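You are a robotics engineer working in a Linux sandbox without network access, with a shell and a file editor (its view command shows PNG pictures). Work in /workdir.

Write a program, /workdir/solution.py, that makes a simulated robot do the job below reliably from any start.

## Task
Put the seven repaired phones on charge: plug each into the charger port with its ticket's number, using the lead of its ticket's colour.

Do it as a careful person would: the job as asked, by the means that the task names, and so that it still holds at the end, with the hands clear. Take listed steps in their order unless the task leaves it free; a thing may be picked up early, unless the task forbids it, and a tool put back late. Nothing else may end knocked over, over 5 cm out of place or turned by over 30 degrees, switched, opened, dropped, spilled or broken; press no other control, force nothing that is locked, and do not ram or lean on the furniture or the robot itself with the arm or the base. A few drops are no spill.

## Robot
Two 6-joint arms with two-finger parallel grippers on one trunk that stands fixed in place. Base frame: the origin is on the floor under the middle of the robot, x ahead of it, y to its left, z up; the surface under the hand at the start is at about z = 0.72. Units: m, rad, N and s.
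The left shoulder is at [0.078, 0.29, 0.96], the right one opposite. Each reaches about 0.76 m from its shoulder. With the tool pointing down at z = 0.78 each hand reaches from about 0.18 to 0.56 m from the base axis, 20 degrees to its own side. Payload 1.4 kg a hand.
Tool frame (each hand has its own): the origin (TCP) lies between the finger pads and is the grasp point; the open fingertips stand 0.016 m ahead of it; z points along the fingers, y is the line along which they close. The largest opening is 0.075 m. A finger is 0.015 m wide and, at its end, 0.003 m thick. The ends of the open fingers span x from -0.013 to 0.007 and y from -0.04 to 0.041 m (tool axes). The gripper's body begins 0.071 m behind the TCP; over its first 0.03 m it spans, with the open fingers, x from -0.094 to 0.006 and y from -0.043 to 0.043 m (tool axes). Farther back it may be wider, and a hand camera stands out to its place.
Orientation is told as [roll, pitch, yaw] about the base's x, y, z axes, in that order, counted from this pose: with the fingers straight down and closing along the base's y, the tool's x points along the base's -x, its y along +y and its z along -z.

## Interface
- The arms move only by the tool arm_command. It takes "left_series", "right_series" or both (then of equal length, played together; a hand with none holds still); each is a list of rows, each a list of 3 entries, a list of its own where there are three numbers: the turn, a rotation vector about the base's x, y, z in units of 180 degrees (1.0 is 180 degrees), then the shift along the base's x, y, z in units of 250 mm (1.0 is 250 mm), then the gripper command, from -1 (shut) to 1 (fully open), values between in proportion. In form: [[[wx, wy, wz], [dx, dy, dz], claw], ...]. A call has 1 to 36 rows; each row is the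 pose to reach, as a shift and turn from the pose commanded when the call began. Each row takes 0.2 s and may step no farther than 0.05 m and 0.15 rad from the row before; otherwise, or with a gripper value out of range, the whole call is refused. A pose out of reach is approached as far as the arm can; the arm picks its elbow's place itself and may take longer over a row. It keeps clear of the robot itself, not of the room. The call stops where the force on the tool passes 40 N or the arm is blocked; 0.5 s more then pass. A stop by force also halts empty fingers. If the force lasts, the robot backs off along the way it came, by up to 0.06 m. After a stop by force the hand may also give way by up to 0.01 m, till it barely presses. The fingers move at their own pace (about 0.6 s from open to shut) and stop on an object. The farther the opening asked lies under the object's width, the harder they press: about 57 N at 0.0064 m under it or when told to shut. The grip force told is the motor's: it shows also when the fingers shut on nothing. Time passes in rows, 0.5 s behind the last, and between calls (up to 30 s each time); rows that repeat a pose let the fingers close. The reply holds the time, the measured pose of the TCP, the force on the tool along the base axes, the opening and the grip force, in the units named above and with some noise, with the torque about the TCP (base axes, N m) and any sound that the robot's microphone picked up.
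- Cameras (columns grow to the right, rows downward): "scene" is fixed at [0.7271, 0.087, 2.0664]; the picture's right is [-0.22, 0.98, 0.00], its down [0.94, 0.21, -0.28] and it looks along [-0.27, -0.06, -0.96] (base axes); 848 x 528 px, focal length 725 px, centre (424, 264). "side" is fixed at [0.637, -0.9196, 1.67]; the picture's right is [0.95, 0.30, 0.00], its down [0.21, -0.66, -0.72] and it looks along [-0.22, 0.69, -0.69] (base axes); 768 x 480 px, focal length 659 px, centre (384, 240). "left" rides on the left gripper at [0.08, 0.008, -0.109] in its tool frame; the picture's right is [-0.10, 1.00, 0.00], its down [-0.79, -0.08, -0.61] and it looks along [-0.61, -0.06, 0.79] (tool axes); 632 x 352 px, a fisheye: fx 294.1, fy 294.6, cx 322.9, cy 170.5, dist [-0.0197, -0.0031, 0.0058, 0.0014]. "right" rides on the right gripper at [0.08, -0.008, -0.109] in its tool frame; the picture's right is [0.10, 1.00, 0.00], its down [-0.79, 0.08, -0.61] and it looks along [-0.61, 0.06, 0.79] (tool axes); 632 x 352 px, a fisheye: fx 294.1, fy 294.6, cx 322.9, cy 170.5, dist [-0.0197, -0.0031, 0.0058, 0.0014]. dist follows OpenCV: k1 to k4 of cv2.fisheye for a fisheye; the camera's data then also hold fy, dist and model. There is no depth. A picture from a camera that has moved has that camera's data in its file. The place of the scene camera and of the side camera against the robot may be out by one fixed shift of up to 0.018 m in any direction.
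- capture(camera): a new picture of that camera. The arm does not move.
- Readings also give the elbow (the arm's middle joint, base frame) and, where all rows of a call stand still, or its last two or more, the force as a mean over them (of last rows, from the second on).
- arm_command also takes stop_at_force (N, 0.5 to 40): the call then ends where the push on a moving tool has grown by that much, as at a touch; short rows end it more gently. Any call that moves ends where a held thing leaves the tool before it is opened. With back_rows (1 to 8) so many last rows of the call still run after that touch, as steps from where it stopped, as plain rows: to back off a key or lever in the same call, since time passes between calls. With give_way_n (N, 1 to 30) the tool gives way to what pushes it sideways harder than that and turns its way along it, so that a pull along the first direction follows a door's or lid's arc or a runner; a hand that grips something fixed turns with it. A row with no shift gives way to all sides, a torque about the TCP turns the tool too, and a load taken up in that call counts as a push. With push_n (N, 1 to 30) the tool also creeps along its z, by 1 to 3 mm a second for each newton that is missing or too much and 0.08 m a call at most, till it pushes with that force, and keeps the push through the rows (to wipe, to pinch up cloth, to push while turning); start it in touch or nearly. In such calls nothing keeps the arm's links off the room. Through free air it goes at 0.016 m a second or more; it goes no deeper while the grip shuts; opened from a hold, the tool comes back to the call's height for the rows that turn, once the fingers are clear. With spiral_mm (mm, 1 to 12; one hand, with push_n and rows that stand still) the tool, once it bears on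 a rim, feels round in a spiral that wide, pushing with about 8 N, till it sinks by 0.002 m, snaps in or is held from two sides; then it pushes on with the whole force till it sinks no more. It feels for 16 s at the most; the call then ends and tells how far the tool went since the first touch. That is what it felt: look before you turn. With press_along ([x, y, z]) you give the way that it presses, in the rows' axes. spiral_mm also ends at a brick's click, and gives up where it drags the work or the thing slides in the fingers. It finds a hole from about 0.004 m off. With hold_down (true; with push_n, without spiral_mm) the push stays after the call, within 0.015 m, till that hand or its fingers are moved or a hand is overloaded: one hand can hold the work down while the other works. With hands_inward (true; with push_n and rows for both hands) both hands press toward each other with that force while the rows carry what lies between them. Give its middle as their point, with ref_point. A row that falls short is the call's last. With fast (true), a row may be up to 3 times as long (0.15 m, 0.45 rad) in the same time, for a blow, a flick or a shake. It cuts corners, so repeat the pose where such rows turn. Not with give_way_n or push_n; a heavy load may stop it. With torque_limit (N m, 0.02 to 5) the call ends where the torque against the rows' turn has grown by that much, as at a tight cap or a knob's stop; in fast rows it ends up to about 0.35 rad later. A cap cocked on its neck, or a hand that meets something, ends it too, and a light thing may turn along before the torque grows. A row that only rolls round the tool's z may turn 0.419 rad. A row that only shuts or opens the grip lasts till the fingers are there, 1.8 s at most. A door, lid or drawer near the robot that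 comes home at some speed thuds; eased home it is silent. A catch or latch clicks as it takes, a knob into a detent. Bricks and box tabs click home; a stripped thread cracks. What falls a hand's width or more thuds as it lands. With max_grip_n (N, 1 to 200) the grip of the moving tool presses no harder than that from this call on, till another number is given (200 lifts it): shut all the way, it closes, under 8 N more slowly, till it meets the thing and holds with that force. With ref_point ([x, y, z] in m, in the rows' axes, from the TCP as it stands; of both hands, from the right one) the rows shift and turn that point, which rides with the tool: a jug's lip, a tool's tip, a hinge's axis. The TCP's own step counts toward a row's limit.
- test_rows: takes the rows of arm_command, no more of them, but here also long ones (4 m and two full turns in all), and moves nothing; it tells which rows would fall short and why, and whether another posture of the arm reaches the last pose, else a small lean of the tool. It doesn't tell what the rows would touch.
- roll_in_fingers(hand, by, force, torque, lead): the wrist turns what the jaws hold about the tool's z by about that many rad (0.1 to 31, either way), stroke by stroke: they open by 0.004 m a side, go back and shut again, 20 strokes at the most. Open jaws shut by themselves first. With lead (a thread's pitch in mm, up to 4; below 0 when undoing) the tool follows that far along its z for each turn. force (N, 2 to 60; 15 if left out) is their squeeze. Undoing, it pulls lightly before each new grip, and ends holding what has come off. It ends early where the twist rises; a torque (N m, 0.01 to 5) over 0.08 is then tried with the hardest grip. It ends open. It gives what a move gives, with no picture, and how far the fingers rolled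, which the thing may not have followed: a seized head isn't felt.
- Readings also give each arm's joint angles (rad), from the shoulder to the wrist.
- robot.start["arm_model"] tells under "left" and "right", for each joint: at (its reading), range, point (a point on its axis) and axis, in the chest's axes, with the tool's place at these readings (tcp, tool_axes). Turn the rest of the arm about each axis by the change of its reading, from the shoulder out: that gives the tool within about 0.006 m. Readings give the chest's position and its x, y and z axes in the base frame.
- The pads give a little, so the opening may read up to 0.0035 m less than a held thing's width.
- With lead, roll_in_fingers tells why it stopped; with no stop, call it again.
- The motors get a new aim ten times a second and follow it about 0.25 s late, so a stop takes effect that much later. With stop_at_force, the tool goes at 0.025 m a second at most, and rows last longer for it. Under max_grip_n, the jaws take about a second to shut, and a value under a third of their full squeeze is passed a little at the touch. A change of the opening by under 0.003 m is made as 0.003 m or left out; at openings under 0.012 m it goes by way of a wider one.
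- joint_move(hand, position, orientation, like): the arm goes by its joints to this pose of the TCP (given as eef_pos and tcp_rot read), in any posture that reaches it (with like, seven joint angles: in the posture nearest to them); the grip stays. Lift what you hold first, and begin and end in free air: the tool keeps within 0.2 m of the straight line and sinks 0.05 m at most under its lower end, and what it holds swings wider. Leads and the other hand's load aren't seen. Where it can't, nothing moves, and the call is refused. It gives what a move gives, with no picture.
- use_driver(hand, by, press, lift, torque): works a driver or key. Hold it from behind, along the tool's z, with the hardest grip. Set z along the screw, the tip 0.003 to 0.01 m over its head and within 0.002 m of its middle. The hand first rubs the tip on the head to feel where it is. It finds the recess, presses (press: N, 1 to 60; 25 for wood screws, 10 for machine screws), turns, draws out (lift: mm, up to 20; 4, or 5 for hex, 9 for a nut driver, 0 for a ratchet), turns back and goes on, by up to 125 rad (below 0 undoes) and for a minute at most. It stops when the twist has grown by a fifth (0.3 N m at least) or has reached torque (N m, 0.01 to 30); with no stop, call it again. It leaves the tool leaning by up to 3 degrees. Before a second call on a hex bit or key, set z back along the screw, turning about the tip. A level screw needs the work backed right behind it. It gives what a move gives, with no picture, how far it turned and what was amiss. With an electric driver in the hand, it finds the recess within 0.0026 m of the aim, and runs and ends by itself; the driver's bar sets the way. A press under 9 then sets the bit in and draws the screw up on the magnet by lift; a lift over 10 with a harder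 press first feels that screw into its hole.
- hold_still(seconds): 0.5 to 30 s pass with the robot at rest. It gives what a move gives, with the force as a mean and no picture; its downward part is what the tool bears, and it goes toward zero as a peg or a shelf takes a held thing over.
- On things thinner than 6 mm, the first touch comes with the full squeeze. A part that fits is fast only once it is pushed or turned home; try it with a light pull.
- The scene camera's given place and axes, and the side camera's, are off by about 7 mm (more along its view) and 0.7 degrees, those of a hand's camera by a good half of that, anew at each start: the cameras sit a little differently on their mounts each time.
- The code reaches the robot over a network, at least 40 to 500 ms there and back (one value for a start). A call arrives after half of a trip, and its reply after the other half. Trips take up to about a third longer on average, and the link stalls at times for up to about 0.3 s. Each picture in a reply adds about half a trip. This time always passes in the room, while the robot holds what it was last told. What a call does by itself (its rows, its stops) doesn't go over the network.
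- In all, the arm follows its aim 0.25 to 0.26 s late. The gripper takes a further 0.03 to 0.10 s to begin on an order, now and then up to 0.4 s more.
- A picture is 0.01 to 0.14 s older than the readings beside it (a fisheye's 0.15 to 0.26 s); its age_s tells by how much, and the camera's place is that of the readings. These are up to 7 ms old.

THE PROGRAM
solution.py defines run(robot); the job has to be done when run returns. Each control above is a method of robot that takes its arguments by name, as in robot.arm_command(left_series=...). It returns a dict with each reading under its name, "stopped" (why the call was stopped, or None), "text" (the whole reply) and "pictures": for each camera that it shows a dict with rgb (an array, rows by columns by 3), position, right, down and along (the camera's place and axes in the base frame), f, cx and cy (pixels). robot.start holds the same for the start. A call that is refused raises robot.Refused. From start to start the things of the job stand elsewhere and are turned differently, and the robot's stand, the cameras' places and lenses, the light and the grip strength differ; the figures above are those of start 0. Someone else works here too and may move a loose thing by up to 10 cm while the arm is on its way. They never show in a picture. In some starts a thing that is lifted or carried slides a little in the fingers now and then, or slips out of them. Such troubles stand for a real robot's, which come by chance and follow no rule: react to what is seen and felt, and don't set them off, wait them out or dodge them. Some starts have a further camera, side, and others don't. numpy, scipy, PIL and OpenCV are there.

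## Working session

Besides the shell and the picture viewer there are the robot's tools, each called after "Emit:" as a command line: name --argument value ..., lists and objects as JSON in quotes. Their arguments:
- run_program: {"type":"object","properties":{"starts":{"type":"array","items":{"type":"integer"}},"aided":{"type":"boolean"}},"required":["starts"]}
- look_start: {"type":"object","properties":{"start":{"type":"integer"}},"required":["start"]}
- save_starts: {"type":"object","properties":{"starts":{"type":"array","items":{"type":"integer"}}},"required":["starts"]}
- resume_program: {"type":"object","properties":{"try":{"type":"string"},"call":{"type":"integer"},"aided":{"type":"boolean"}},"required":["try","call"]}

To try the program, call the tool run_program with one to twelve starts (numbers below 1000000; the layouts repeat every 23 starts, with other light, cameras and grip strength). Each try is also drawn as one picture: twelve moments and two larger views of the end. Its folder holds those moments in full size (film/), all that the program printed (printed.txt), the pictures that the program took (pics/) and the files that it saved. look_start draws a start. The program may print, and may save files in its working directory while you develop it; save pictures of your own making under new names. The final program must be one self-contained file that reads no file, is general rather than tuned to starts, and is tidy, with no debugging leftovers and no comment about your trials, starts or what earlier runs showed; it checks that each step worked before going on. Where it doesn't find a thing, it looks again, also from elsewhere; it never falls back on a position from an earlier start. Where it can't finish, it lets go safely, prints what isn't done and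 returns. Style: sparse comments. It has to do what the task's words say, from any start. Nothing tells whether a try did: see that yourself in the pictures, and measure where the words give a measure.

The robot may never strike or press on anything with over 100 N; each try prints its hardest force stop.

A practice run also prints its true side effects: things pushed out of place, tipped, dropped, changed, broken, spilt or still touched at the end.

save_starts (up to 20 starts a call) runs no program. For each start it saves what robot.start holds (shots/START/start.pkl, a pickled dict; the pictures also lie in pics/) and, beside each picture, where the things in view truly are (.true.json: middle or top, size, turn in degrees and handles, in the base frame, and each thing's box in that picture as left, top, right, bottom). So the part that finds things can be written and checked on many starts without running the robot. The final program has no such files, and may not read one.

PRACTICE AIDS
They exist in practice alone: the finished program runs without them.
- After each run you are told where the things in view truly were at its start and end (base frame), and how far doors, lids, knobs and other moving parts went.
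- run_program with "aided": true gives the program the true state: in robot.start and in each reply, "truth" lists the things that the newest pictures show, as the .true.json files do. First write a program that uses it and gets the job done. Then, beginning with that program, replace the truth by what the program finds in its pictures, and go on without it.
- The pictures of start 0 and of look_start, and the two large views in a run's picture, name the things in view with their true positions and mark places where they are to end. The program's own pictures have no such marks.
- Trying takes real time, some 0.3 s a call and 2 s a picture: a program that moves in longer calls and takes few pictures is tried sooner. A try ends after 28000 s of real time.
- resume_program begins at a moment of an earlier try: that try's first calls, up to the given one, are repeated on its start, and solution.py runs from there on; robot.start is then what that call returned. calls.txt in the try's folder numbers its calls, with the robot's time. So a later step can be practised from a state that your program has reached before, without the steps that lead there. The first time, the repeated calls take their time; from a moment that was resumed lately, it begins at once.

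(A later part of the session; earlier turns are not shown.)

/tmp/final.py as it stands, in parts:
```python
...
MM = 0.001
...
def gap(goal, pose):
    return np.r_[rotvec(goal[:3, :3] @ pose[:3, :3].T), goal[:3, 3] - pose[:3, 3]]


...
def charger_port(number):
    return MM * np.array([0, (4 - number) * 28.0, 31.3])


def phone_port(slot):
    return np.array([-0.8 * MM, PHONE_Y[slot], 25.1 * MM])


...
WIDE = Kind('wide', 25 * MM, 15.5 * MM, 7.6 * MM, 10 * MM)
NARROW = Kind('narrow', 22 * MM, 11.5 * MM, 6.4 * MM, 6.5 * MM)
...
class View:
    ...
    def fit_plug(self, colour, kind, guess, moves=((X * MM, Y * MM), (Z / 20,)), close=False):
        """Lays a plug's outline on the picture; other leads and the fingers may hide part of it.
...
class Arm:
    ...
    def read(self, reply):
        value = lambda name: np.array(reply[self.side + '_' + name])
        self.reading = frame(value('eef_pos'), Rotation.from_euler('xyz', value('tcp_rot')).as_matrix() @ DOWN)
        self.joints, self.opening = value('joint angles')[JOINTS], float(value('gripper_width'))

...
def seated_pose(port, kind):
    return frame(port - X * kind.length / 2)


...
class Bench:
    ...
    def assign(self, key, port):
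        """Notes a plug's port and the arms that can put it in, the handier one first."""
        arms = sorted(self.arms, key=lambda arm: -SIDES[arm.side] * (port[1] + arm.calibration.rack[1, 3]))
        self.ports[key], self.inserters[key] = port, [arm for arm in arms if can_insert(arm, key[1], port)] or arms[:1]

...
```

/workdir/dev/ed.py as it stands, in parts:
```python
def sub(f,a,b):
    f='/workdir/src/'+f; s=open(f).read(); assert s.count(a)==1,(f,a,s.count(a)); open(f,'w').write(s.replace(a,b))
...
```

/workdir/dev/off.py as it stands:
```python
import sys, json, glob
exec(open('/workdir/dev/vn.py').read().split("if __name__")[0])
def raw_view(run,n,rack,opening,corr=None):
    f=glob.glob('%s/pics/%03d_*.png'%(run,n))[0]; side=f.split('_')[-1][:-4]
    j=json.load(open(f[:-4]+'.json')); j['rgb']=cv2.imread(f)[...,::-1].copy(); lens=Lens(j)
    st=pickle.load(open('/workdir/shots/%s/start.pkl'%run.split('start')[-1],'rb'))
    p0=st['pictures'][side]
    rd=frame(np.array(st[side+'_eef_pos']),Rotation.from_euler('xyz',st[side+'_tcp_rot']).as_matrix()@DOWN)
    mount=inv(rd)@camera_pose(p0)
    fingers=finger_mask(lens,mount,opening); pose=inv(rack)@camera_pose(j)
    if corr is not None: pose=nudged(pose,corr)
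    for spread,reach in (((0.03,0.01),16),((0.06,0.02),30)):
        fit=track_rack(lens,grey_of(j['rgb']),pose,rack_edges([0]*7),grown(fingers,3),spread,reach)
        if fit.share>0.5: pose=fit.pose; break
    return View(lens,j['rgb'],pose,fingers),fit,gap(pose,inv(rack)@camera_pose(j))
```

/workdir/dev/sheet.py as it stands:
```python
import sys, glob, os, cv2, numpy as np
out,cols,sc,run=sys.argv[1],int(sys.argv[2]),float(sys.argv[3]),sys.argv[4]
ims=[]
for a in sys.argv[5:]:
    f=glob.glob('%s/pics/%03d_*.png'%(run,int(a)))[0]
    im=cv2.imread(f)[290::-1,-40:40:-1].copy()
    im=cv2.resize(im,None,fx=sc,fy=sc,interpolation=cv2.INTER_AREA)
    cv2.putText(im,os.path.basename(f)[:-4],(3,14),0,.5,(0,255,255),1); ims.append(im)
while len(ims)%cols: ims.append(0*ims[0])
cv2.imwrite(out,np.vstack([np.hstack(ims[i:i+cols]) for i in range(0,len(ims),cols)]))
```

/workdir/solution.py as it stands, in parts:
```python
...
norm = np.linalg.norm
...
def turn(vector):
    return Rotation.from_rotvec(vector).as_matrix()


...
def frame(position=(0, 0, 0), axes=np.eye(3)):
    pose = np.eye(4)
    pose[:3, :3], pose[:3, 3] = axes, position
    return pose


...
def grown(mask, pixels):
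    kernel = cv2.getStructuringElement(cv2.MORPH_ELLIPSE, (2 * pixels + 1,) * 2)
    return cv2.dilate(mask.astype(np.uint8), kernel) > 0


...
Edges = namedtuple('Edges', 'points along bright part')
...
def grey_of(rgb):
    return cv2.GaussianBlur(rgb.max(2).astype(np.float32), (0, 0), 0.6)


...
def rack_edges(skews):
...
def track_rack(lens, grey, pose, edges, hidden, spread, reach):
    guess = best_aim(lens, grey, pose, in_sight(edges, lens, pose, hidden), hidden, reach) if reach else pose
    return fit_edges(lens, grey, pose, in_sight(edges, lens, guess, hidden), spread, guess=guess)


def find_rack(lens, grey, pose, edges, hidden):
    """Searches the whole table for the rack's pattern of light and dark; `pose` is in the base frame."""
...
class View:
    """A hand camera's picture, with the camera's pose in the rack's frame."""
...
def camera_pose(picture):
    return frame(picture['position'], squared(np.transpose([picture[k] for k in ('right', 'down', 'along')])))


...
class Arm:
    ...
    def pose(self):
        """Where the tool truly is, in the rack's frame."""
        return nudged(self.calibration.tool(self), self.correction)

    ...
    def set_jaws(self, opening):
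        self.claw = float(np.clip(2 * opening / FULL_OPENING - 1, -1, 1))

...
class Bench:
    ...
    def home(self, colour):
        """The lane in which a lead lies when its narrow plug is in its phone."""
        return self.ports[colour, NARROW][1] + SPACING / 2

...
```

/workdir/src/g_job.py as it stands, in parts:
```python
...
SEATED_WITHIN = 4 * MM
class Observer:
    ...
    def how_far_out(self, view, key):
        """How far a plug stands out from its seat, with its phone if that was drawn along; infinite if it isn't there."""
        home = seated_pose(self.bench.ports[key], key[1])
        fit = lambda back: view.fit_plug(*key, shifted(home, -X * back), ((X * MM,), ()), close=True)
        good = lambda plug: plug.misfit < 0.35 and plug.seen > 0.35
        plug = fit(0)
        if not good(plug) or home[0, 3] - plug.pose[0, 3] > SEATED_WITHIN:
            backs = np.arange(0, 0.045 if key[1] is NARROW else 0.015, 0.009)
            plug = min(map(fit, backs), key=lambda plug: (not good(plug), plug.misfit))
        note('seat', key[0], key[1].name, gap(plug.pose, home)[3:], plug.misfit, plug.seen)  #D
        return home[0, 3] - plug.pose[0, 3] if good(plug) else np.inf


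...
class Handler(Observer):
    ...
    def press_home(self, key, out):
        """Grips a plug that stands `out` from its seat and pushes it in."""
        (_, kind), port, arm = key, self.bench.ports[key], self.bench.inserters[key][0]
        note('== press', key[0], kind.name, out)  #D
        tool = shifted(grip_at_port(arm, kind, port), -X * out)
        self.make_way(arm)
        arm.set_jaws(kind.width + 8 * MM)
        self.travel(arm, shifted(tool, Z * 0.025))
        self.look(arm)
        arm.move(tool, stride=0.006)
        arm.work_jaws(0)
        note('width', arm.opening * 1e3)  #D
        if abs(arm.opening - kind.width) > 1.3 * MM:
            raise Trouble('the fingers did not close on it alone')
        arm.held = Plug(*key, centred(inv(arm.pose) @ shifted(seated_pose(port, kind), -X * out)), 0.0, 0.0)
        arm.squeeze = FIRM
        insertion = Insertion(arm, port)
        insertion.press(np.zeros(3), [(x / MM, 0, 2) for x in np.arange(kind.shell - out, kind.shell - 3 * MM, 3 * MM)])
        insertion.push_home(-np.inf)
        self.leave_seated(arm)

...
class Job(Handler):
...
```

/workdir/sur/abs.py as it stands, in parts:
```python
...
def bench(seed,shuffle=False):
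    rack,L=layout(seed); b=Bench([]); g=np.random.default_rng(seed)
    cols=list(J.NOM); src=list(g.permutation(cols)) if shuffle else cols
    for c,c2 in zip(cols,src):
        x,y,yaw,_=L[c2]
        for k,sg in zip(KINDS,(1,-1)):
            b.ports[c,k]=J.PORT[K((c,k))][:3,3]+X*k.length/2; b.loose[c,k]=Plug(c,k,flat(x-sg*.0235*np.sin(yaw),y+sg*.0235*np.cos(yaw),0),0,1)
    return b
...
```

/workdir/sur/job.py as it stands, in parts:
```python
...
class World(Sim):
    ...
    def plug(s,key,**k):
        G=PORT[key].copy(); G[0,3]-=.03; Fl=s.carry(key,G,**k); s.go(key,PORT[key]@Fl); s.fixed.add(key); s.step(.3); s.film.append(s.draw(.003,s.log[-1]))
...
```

View /workdir/v/e1.png

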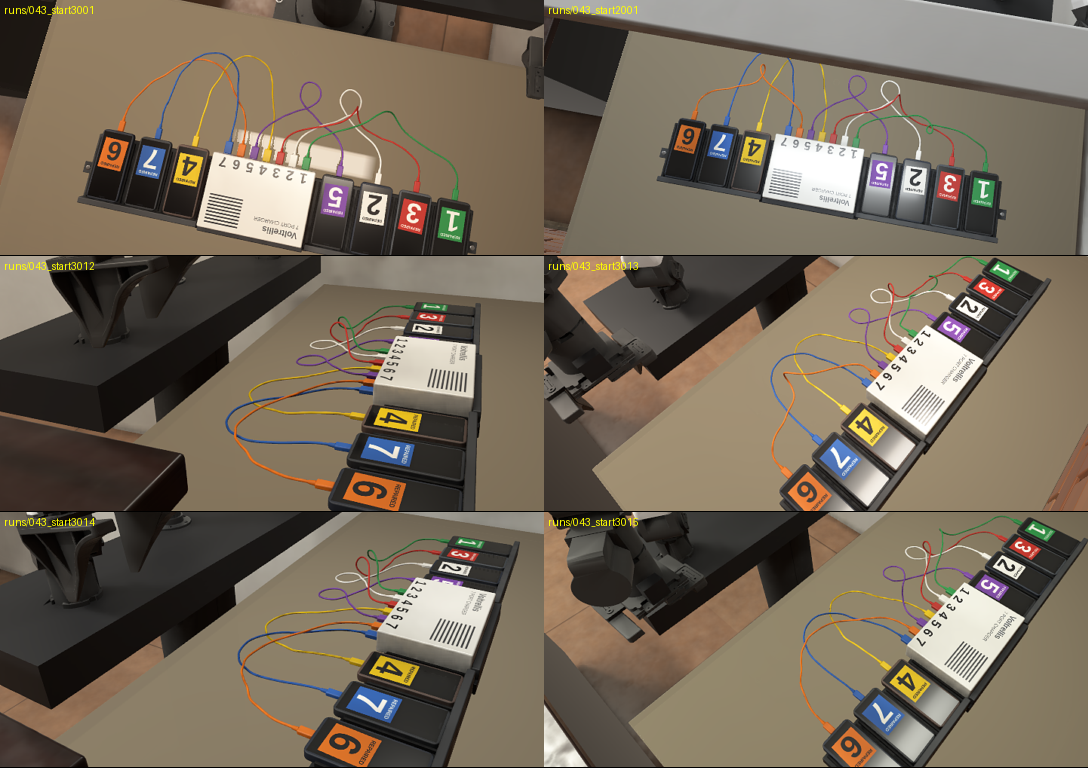

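View /workdir/v/e2.png

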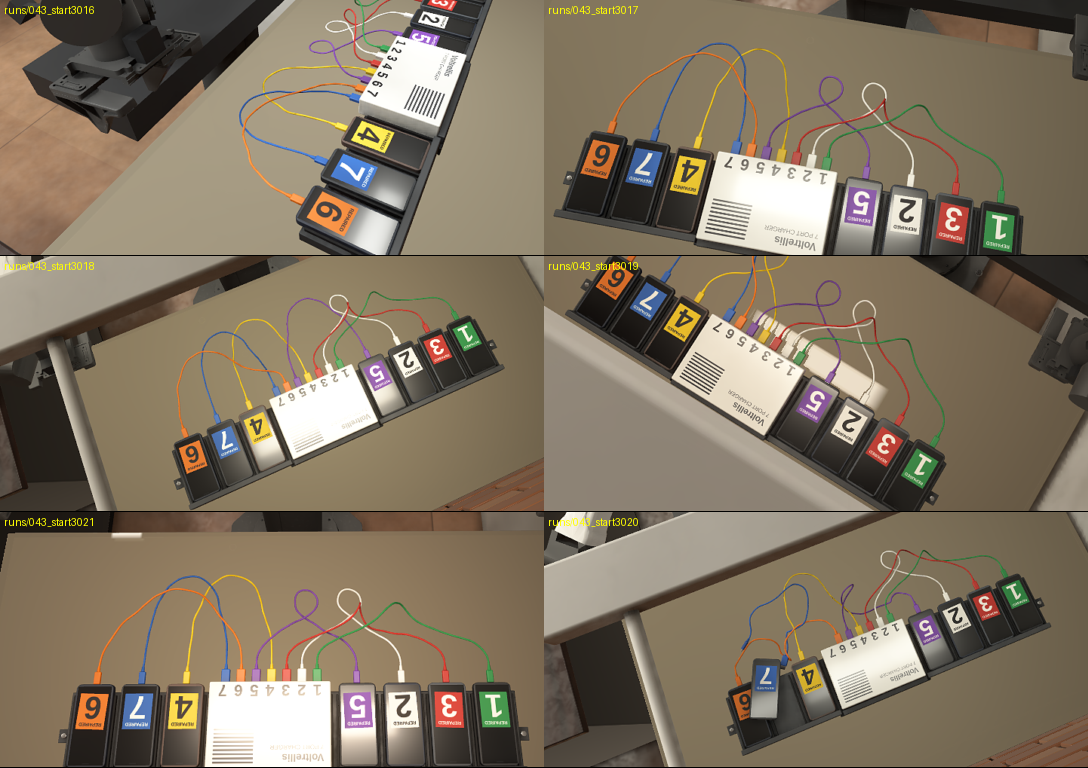

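View /workdir/runs/043_start3020/film.png

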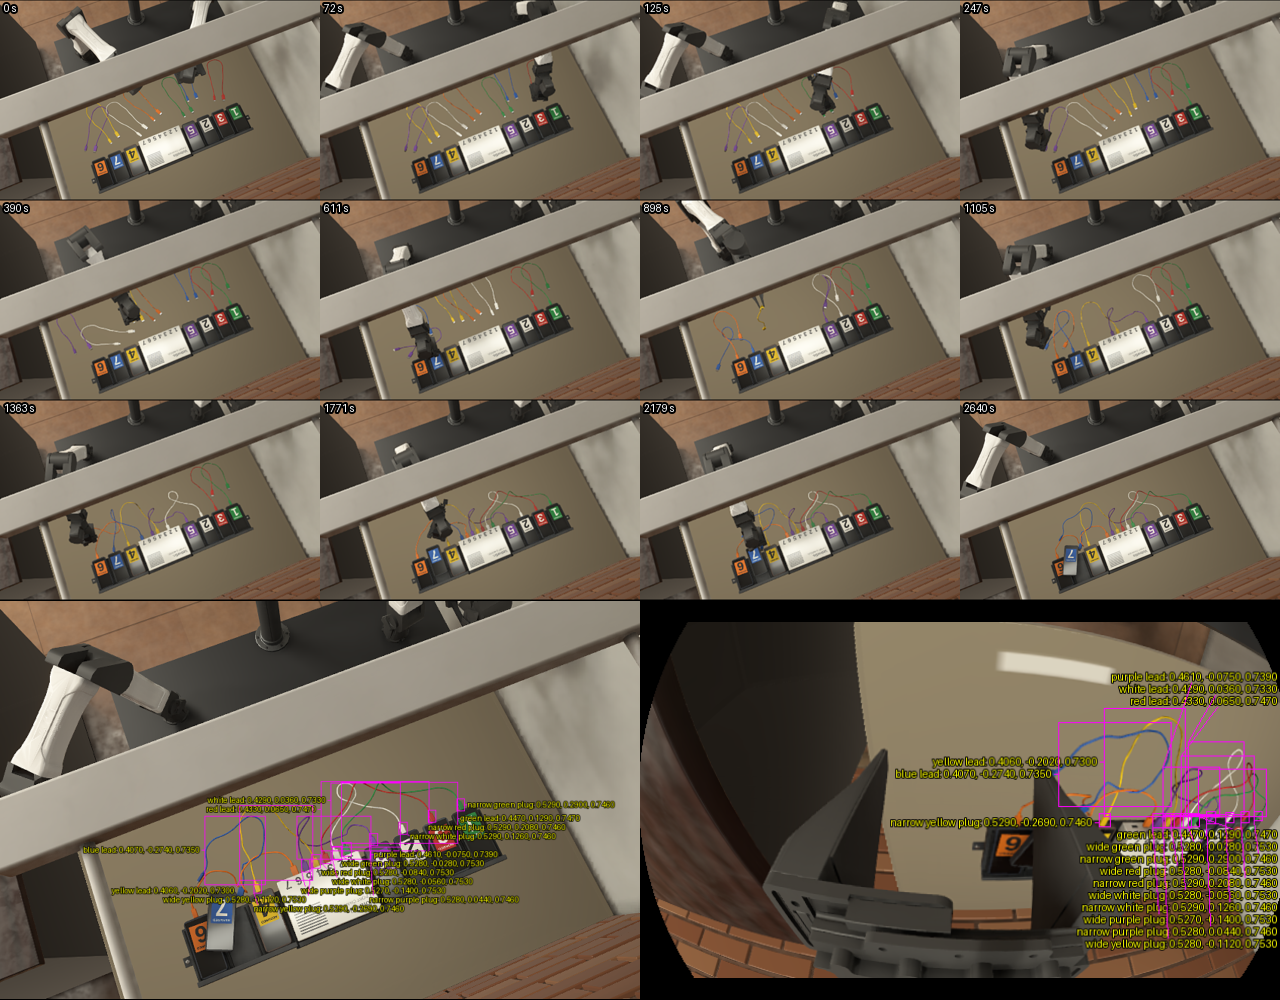

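```bash
cd /workdir && python3 dev/sheet.py v/a.png 5 0.5 runs/043_start3020 240 244 247 253 258 263 267 269 304 308 311 318 322 324 345 350 356 358 367 371 374 380 382 419 426 428 432 437 443 445 449 452 462 464 466 470 475 477 484 489; python3 dev/sheet.py v/b.png 5 0.5 runs/043_start3020 492 503 508 512 523 529 536 545 553 561 570 578 587 598 608 621 630 637 640 669 674 677 732 754 782 803 866 923 968 985 994 999 1030 1044 1055 1094 1109 1149 1161 1232
```

```text
(no output)
```

View /workdir/v/a.png

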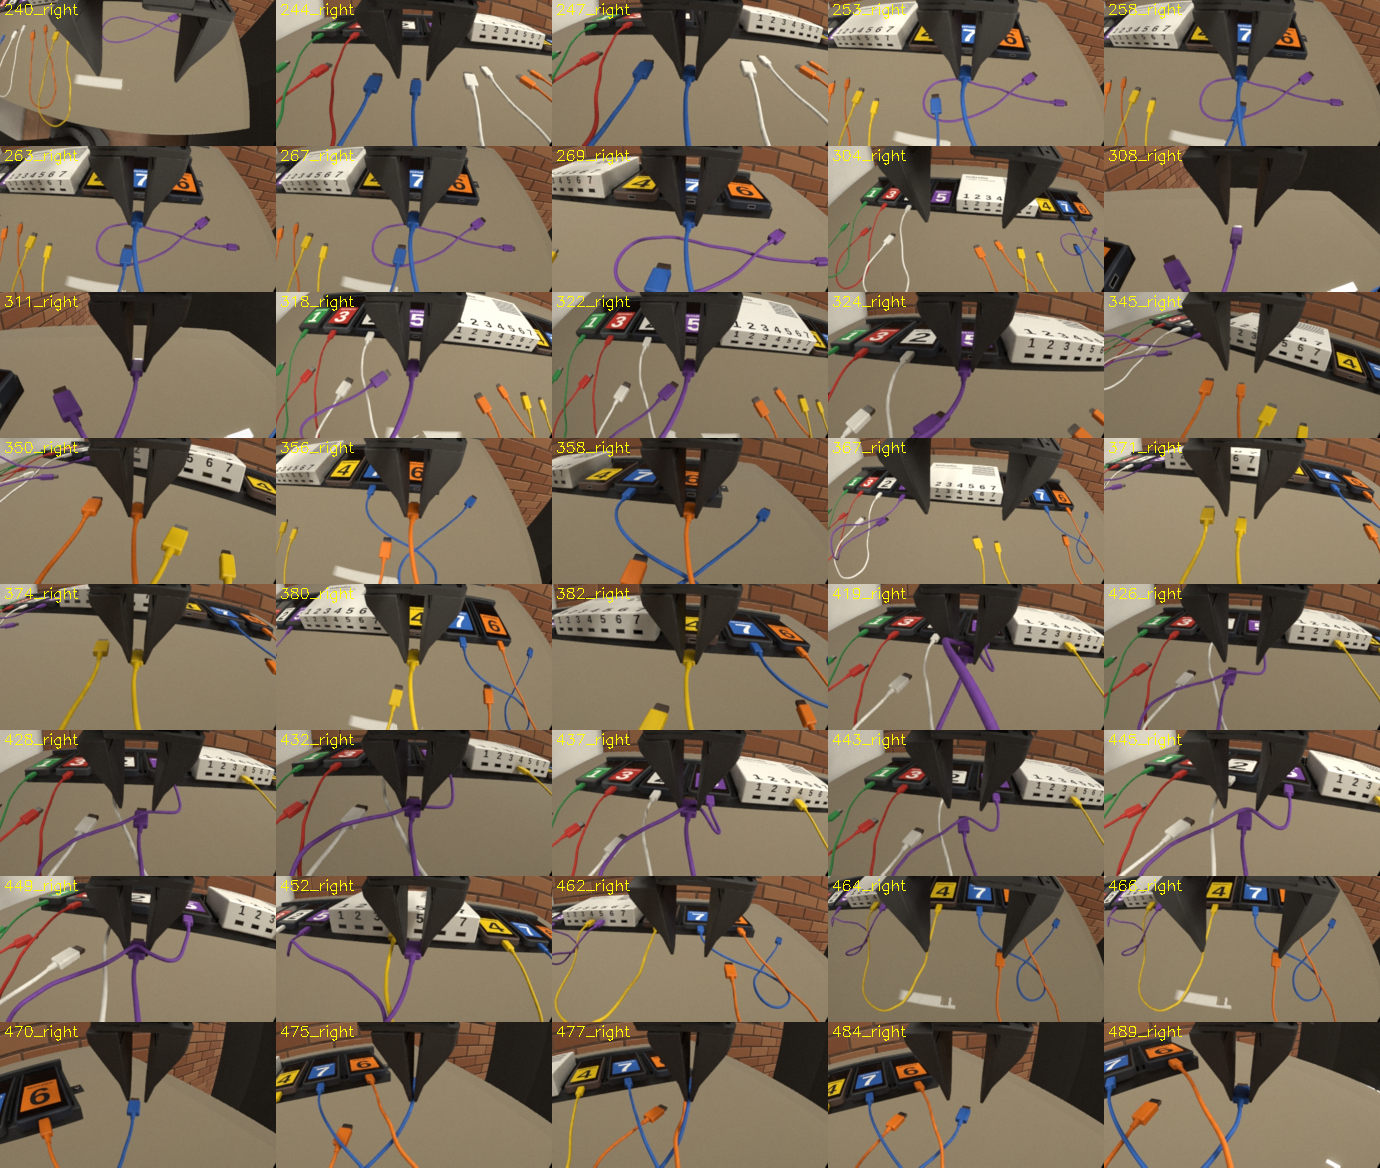

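View /workdir/v/b.png

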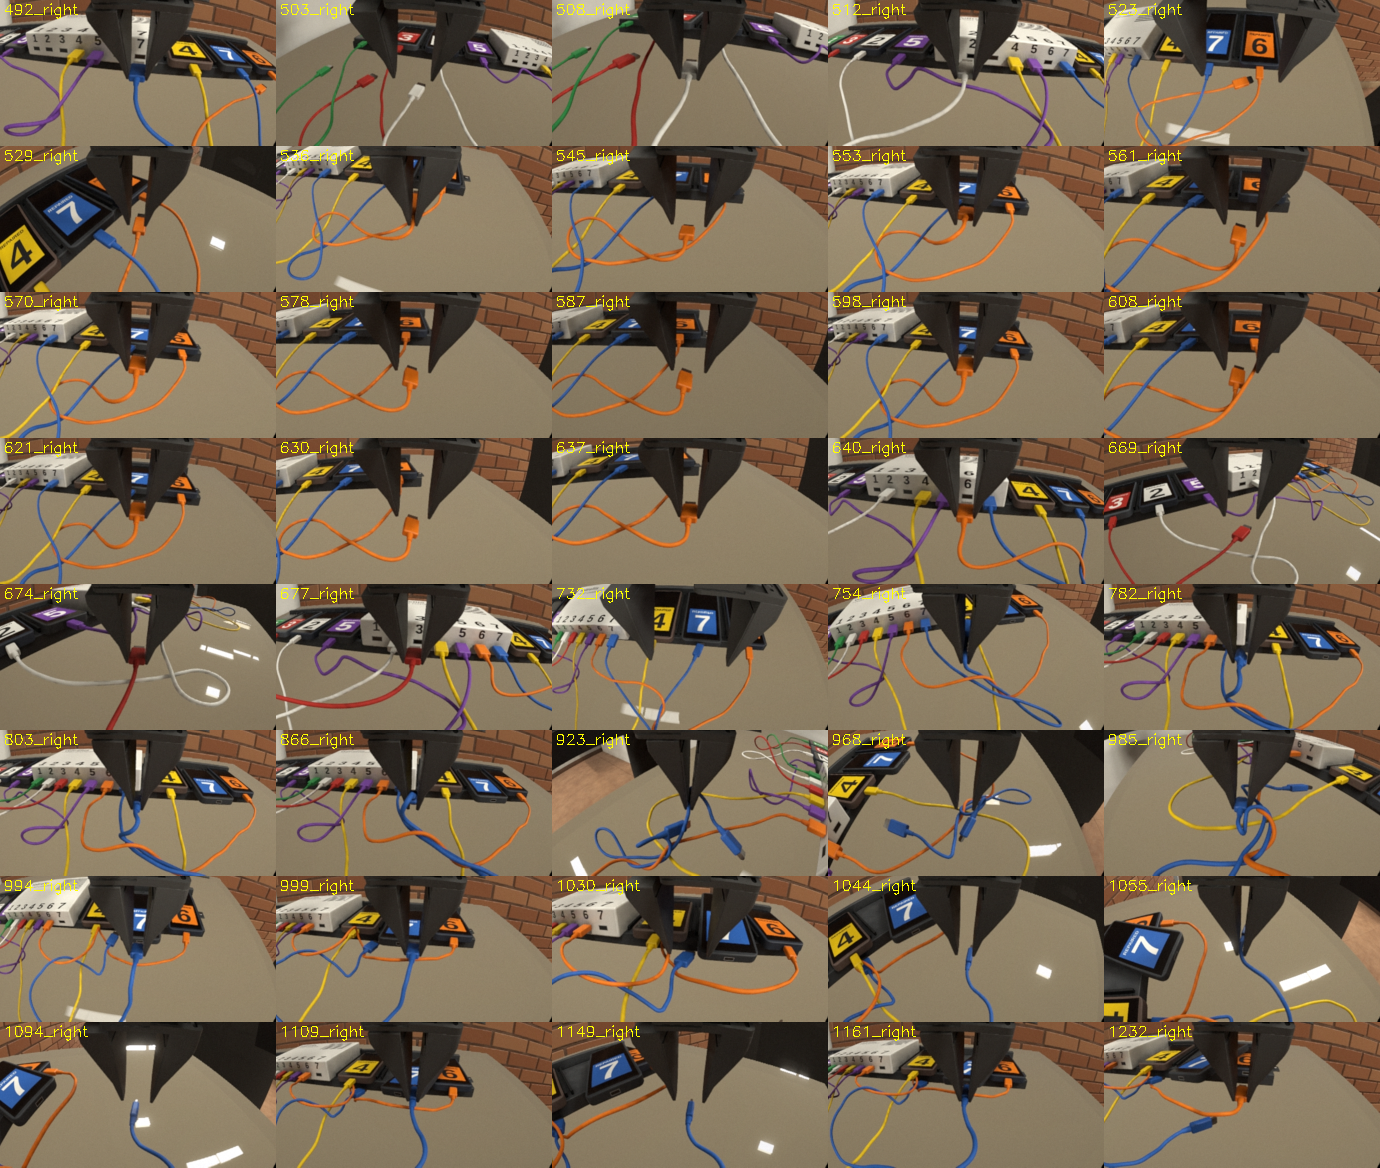

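```bash
cd /workdir && python3 dev/sheet.py v/a.png 3 0.82 runs/043_start3020 523 706 708 710 712 714 716 726 728 730 732 734 741 743 745 747 752 754; python3 - <<'E'
import glob,os
calls=[l.split() for l in open('/workdir/runs/043_start3020/calls.txt')]
caps=[c for c in calls if c[3]=='capture']
pics=sorted((int(os.path.basename(f).split('_')[0]),os.path.basename(f)) for f in glob.glob('/workdir/runs/043_start3020/pics/*.png'))[4:]
for c,p in zip(caps,pics):
    if 690<p[0]<765: print(p[1][:-4],c[0],c[1],end=' | ')
E
sed -n 1149,1240p solution.py
```

```text
692_left 634 1507.2 | 696_left 637 1517.0 | 706_right 647 1543.2 | 708_right 649 1546.3 | 710_right 651 1549.5 | 712_right 653 1552.6 | 714_right 655 1555.8 | 716_right 657 1558.8 | 719_left 660 1568.4 | 721_left 662 1571.5 | 724_right 665 1578.2 | 726_right 667 1580.6 | 728_right 669 1584.0 | 730_right 671 1585.8 | 732_right 673 1587.5 | 734_right 675 1591.4 | 741_right 681 1603.2 | 743_right 683 1604.9 | 745_right 685 1606.7 | 747_right 687 1609.6 | 752_right 692 1620.6 | 754_right 694 1623.6 | 760_right 700 1635.3 | 762_right 702 1638.3 | 764_right 704 1641.4 | # ---------------------------------------------------------------- pushing a plug in

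FLEX = 0.33 * MM
STANDOFF = 0.022
AIMS = [(0, 0), (0, -0.7), (0.8, 0), (-0.8, 0), (0, 1), (0, -2)]


class Missed(Trouble):
    """The plug didn't go in and is back in front of its port."""


class Insertion:
    """Brings the tip of the held plug into a port by feel, through the arm's soft joints."""

    def __init__(self, arm, port):
        self.arm, self.port, self.kind = arm, port, arm.held.kind
        self.trim, self.clicked = np.zeros(3), False

    @property
    def tip(self):
        return apply(self.arm.held.pose, tip_of(self.kind))

    def tool_at(self, offset):
        return frame(self.port + offset - tip_of(self.kind)) @ inv(self.arm.held.pose)

    @property
    def offset(self):
        return apply(self.arm.pose, self.tip) - self.port

    def withdraw(self, rise=0.0):
        here = self.offset * [1, 1, 0] + Z * (self.offset[2] + rise)
        self.arm.move(self.tool_at(here), self.tool_at(here * Z - X * STANDOFF), self.tool_at(-X * STANDOFF), stride=0.008)

    def press(self, centre, steps):
        """Each step is a shift ahead and a shift up from the centre, in mm, and a push in N; tells the depth."""
        aims = [self.arm.aim_for(self.tool_at(centre + self.trim + X * (x * MM + push * FLEX) + Z * z * MM),
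                                 X * push, self.tip) for x, z, push in steps]
        stopped, heard = self.arm.play(aims)
        self.clicked |= 'snap' in heard
        depth, _, height = self.offset
        if not self.clicked and self.arm.opening < self.kind.width - 4 * MM:
            raise Trouble('it left the fingers')
        over = depth > self.kind.shell + MM and height > 3.5 * MM
        if not self.clicked and (stopped or over or depth > self.kind.shell + 11 * MM):
            self.withdraw(0.015 * over)
            raise Missed('it jammed or slid past its port')
        return depth

    def steer(self, aim, gain):
        self.trim += gain * np.clip(aim - self.offset, -3 * MM, 3 * MM) * [0, 1, 1]

    def straighten(self):
        """A plug that sticks halfway in is tilted in the fingers by as much as the hand stands too high."""
        held, (depth, _, height) = self.arm.held, self.offset
        if not self.clicked and depth > 6 * MM and abs(height) > 1.5 * MM:
            tilt = np.clip(0.8 * height / norm(self.tip - FINGER_TIP), -0.1, 0.13)
            self.arm.held = held._replace(pose=frame(FINGER_TIP, turn(Y * tilt)) @ shifted(held.pose, -FINGER_TIP))
            self.trim[2] /= 2

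    def run(self):
        self.press(np.zeros(3), [(x, 0, 0) for x in (-16, -11, -7, -4)])
        self.steer(np.zeros(3), 0.8)
        face = self.press(np.zeros(3), [(-2, 0, 0), (0, 0, 1), (1, 0, 2)])
        self.steer(np.zeros(3), 0.4)
        for y, z in AIMS:
            aim = np.array([min(face, 4 * MM), y * MM, z * MM + np.clip(0.5 * (face - 1.0 * MM), -2 * MM, 1.5 * MM)])
            sweep = [(0, z, 2.5) for z in (0, 2.5, 5, 5, 2.5, 0, -2.5, -5, -5, -2, 1, 2.5, 0)]
            pulse = [(1, 0, 5), (2, 0, 8), (2, 0, 10), (2, 0, 10), (2, 0, 10), (1, 0, 5), (0, 0, 2)]
            depth = self.press(aim, [(-4, 0, 0), (-4, 0, 0), (-2, 0, 0)] + sweep + pulse)
            if self.clicked or depth > min(face, 1.8 * MM) + 1.2 * MM:
                if self.push_home(face):
                    return
            else:
                face = min(face, depth)
            self.steer(aim, 0.5)
        self.withdraw()
        raise Missed('it would not go into its port')

    def push_home(self, face):
        """Pushes ever harder, rocking the plug a little, till it clicks."""
        for push, rock in ((15, 0), (18, 0), (21, 3), (24, 3)):
            if self.clicked:
                break
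            shares = ((1, 0, 0.3), (2, 0, 0.55), (3, 1, 0.8), (4, 1, 1), (4, -1, 1), (4, -1, 1), (3, 0, 0.7),
                      (2, 0, 0.4), (1, 0, 0.1))
            depth = self.press(self.offset, [(x, z * rock, share * push) for x, z, share in shares])
            self.straighten()
            if depth < face + 2 * MM:
                break
        return self.clicked
```

View /workdir/v/a.png

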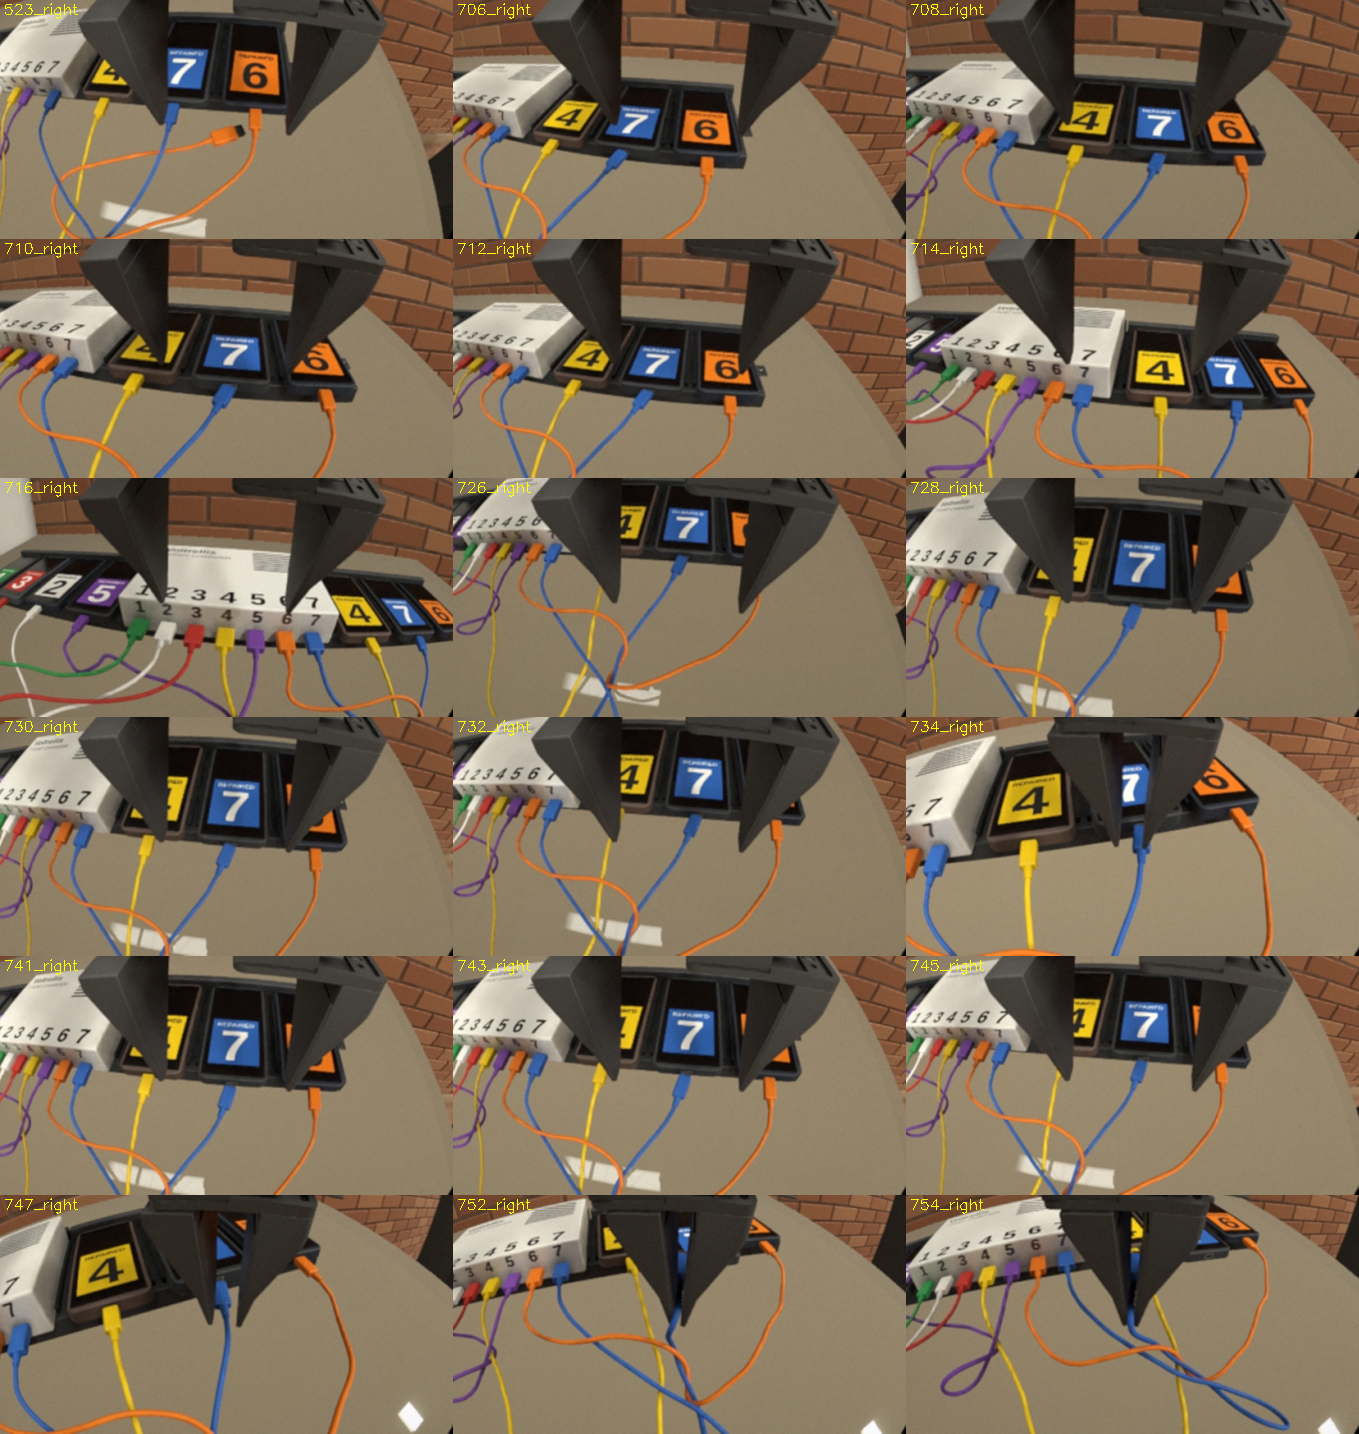

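Emit:
save_starts --starts '[3020]'

```text
shots/3020: start.pkl, pics/000_scene.true.json, pics/000_right.true.json, pics/000_left.true.json, pics/000_side.true.json
```

```bash
cd /workdir && python3 - <<'E'
import cv2, numpy as np, glob
ims=[]
for n,(x,y) in ((523,(172,112)),(640,(0,0)),(708,(250,165)),(710,(224,160)),(714,(331,172)),(734,(235,122)),(741,(227,140)),(747,(222,100))):
    f=glob.glob('/workdir/runs/043_start3020/pics/%03d_*.png'%n)[0]
    im=cv2.imread(f)[290::-1,-40:40:-1]
    if n==640: x,y=425,100
    x,y=int(x/.82),int(y/.82)
    im=cv2.copyMakeBorder(im,60,60,60,60,0)[y+15:y+105,x+15:x+105]
    im=cv2.resize(im,None,fx=3.8,fy=3.8,interpolation=cv2.INTER_CUBIC); im=(255*(im/255.)**.65).astype(np.uint8); cv2.putText(im,str(n),(3,14),0,.5,(0,255,255),1); ims.append(im)
cv2.imwrite('/workdir/v/c.png',np.vstack([np.hstack(ims[:4]),np.hstack(ims[4:])]))
E
cat > /tmp/t.py <<'E'
exec(open('/workdir/dev/off.py').read())
def note(*a,**k): pass
class R: start=pickle.load(open('/workdir/shots/3020/start.pkl','rb'))
job=Job(R); job.calibration.state[:2]=0.5415,-0.113
rack=job.calibration.rack
b=job.bench
for slot, (c, n) in enumerate(zip('green red white purple yellow blue orange'.split(), (1, 3, 2, 5, 4, 7, 6))):
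    b.assign((c, WIDE), charger_port(n)); b.assign((c, NARROW), phone_port(slot))
for n in (523,706,708,710,712,714,728):
    v=raw_view('runs/043_start3020',n,rack,.075)[0]
    key=('blue',NARROW); home=seated_pose(b.ports[key],NARROW)
    p=v.fit_plug(*key,home,((X*MM,Y*MM,Z*MM),(Z/20,Y/20)),close=True)
    print(n,job.how_far_out(v,key),job.how_far_out(v,('orange',NARROW)),gap(p.pose,home)*[57,57,57,1e3,1e3,1e3],p.misfit)
E
python3 /tmp/t.py
```

```text
523 -0.011945025501379162 inf [  0.    -18.349  -1.829   1.397  -6.208  11.403] 0.012760758665864435
706 inf -0.00046319638418832083 [  0.     -1.112 -16.255  -5.575   1.922   5.597] 0.019620028994750873
708 inf inf [  0.    -17.361 -15.943  -5.453   3.572  24.291] 0.019689899739785143
710 -0.016560366324365652 inf [  0.    -51.14  -28.789   2.299  -1.796  11.724] 0.05558505121729169
712 -0.001124385122158237 inf [  0.      0.466 -15.276  -7.86   -6.509   7.922] 0.022712623014498598
714 inf -0.01889433257815226 [  0.    -57.829   5.376   7.698  10.889  12.667] 0.021393619993644645
728 inf -0.00918704210448048 [  0.    -12.197 -14.914   2.898   2.739   7.638] 0.009097207026234646
```

View /workdir/v/c.png

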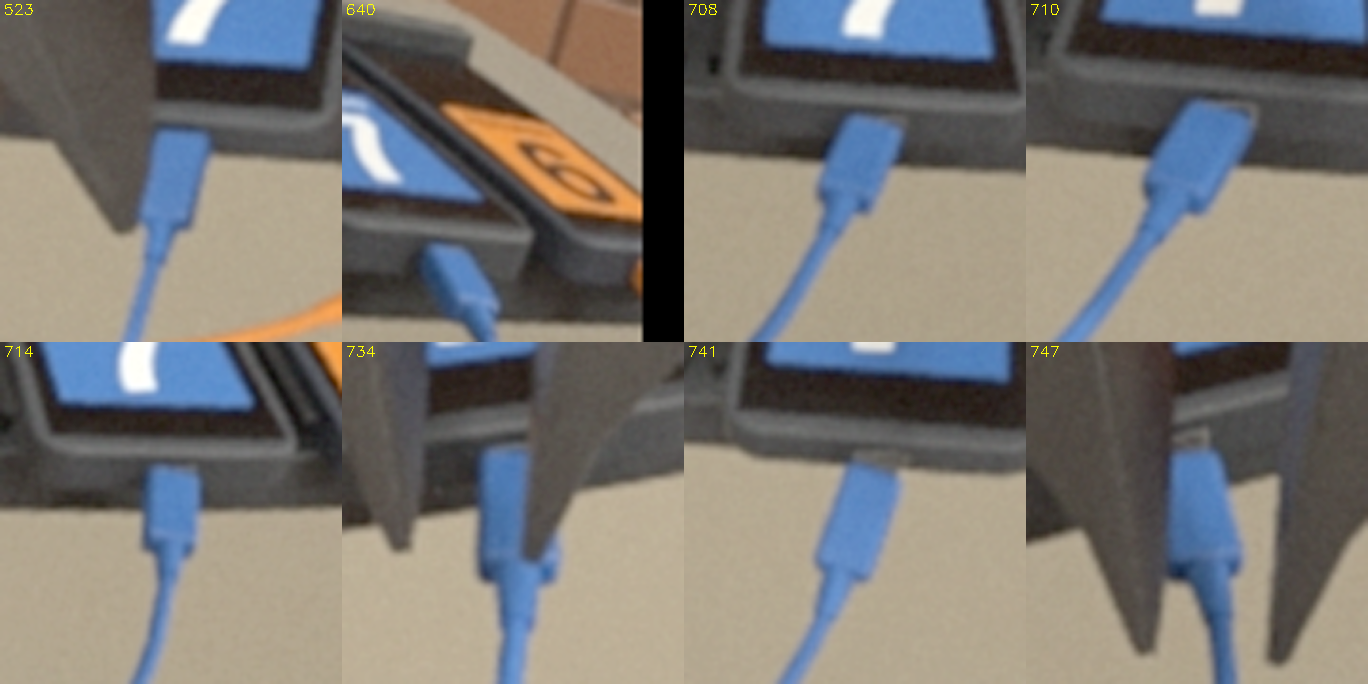

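```bash
cd /workdir; paste <(awk '{print $1,$2,$4}' runs/041_start3001/calls.txt) <(awk '{print $2,$4}' runs/043_start3001/calls.txt) | awk 'NR%25==0 && NR<300'; paste <(awk '{print $1,$2,$4}' runs/040_start2001/calls.txt) <(awk '{print $2,$4}' runs/043_start2001/calls.txt) | awk 'NR%25==0 && NR<300'; for r in runs/043_start*; do echo $(basename $r) $(stat -c %y $r/film.png | cut -c12-19) $(tail -1 $r/calls.txt | cut -d' ' -f2); done; grep -h " seat " runs/0{35,36,37,40}*/notes.txt | wc -l; grep " unseated\| == press" runs/0{3[0-9],40}*/notes.txt | cut -c1-140 | head -30
```

```text
25 44.6 arm_command	44.4 arm_command
50 116.5 capture	116.3 capture
75 175.8 arm_command	185.6 arm_command
100 244.5 arm_command	239.8 capture
125 305.8 capture	293.3 arm_command
150 359.7 capture	359.1 arm_command
175 416.9 arm_command	421.3 arm_command
200 487.4 arm_command	496.2 arm_command
225 544.8 capture	573.5 capture
250 604.8 arm_command	635.7 capture
275 672.2 arm_command	709.8 arm_command
25 55.4 arm_command	55.4 arm_command
50 138.8 arm_command	134.7 arm_command
75 199.9 arm_command	196.9 arm_command
100 274.9 capture	270.9 capture
125 339.9 arm_command	337.1 arm_command
150 419.4 capture	412.0 capture
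175 491.7 arm_command	491.6 arm_command
200 560.6 arm_command	551.5 arm_command
225 624.5 capture	621.1 arm_command
250 695.2 arm_command	674.0 arm_command
275 770.1 arm_command	754.2 capture
043_start2001 00:00:00 1849.4
043_start3001 00:00:00 1291.8
043_start3012 00:00:00 1018.5
043_start3013 00:00:00 1653.7
043_start3014 00:00:00 1060.8
043_start3015 00:00:00 1553.3
043_start3016 00:00:00 1442.6
043_start3017 00:00:00 1025.3
043_start3018 00:00:00 1044.5
043_start3019 00:00:00 1624.9
043_start3020 00:00:00 2639.9
043_start3021 00:00:00 991.1
658
runs/039_start1012/notes.txt:149 == unseated white narrow [np.float64(0.005515462048764864), inf, inf, np.float64(0.006462417760975151)]
runs/039_start1012/notes.txt:149 == press white narrow 0.005515
```

```bash
cd /workdir && cp -r src src_v13 && python3 - <<'E'
exec(open('/workdir/dev/ed.py').read())
f='g_job.py'
sub(f,"""        return home[0, 3] - plug.pose[0, 3] if good(plug) else np.inf
""","""        if good(plug):
            return home[0, 3] - plug.pose[0, 3]
        # A plug that its cable has pulled askew in its port counts as just out.
        askew = (frame(self.bench.ports[key], turn(Z * yaw)) @ seated_pose(0, key[1]) for yaw in (-0.35, -0.2, 0.2, 0.35))
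        fits = (view.fit_plug(*key, pose, ((pose[:3, 0] * MM,), ()), close=True) for pose in askew)
        return 1.1 * SEATED_WITHIN if any(map(good, fits)) else np.inf
""")
sub(f,"arm.set_jaws(kind.width + 8 * MM)","arm.set_jaws(kind.width + (8 if kind is WIDE else 20) * MM)")
E
cat > /tmp/t.py <<'E'
exec(open('/workdir/dev/off.py').read())
def note(*a,**k): pass
class R: start=pickle.load(open('/workdir/shots/3020/start.pkl','rb'))
job=Job(R); job.calibration.state[:2]=0.5405,-0.112
rack=job.calibration.rack
b=job.bench
for slot, (c, n) in enumerate(zip('green red white purple yellow blue orange'.split(), (1, 3, 2, 5, 4, 7, 6))):
    b.assign((c, WIDE), charger_port(n)); b.assign((c, NARROW), phone_port(slot))
E=rack_edges([0]*7); bare=np.ones(len(E.points),bool)
for p in b.ports.values(): bare&=norm(E.points-p,axis=1)>0.015
E=Edges(*(c[bare] for c in E))
for n in (706,708,710,712,714,728,803,999):
    v=raw_view('runs/043_start3020',n,rack,.075)[0]
    j=json.load(open(glob.glob('runs/043_start3020/pics/%03d_*.json'%n)[0]))
    fit=find_rack(v.lens,grey_of(v.rgb),camera_pose(j),E,grown(v.fingers,3))
    for _ in range(2): fit=track_rack(v.lens,grey_of(v.rgb),fit.pose,E,grown(v.fingers,3),(0.03,0.01),6)
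    v=View(v.lens,v.rgb,fit.pose,v.fingers); t=time.time()
    print(n,fit.matched,round(fit.share,2),[(c,round(job.how_far_out(v,(c,NARROW))*1e3,1)) for c in ('blue','orange','yellow')],round(job.how_far_out(v,('blue',WIDE))*1e3,1),round(time.time()-t,1))
E
python3 /tmp/t.py; dev/final.sh && python3 dev/lint.py; diff dev/final_043.py solution.py
```

```text
706 122 0.76 [('blue', 4.4), ('orange', np.float64(-0.6)), ('yellow', np.float64(-1.7))] -0.3 0.1
708 148 0.78 [('blue', 4.4), ('orange', np.float64(-0.4)), ('yellow', np.float64(-1.9))] -0.7 0.1
710 103 0.7 [('blue', 4.4), ('orange', np.float64(-0.2)), ('yellow', np.float64(-1.6))] 0.0 0.2
712 130 0.78 [('blue', 4.4), ('orange', np.float64(-0.6)), ('yellow', np.float64(-1.8))] -0.5 0.1
714 174 0.77 [('blue', 4.4), ('orange', np.float64(-0.3)), ('yellow', np.float64(-1.9))] -1.0 0.2
728 47 0.41 [('blue', inf), ('orange', inf), ('yellow', inf)] inf 0.5
803 40 0.18 [('blue', inf), ('orange', inf), ('yellow', inf)] inf 0.4
999 29 0.16 [('blue', inf), ('orange', inf), ('yellow', inf)] inf 0.5
1964 /tmp/final.py
unused: ['run']
unused defs: []
1444c1444,1449
<         return home[0, 3] - plug.pose[0, 3] if good(plug) else np.inf
---
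>         if good(plug):
>             return home[0, 3] - plug.pose[0, 3]
>         # A plug that its cable has pulled askew in its port counts as just out.
>         askew = (frame(self.bench.ports[key], turn(Z * yaw)) @ seated_pose(0, key[1]) for yaw in (-0.35, -0.2, 0.2, 0.35))
>         fits = (view.fit_plug(*key, pose, ((pose[:3, 0] * MM,), ()), close=True) for pose in askew)
>         return 1.1 * SEATED_WITHIN if any(map(good, fits)) else np.inf
1613c1618
<         arm.set_jaws(kind.width + 8 * MM)
---
>         arm.set_jaws(kind.width + (8 if kind is WIDE else 20) * MM)
```

```bash
cd /workdir; ls runs | tail -3; python3 -m py_compile solution.py && wc -l solution.py
```

```text
043_start3019
043_start3020
043_start3021
1964 solution.py
```

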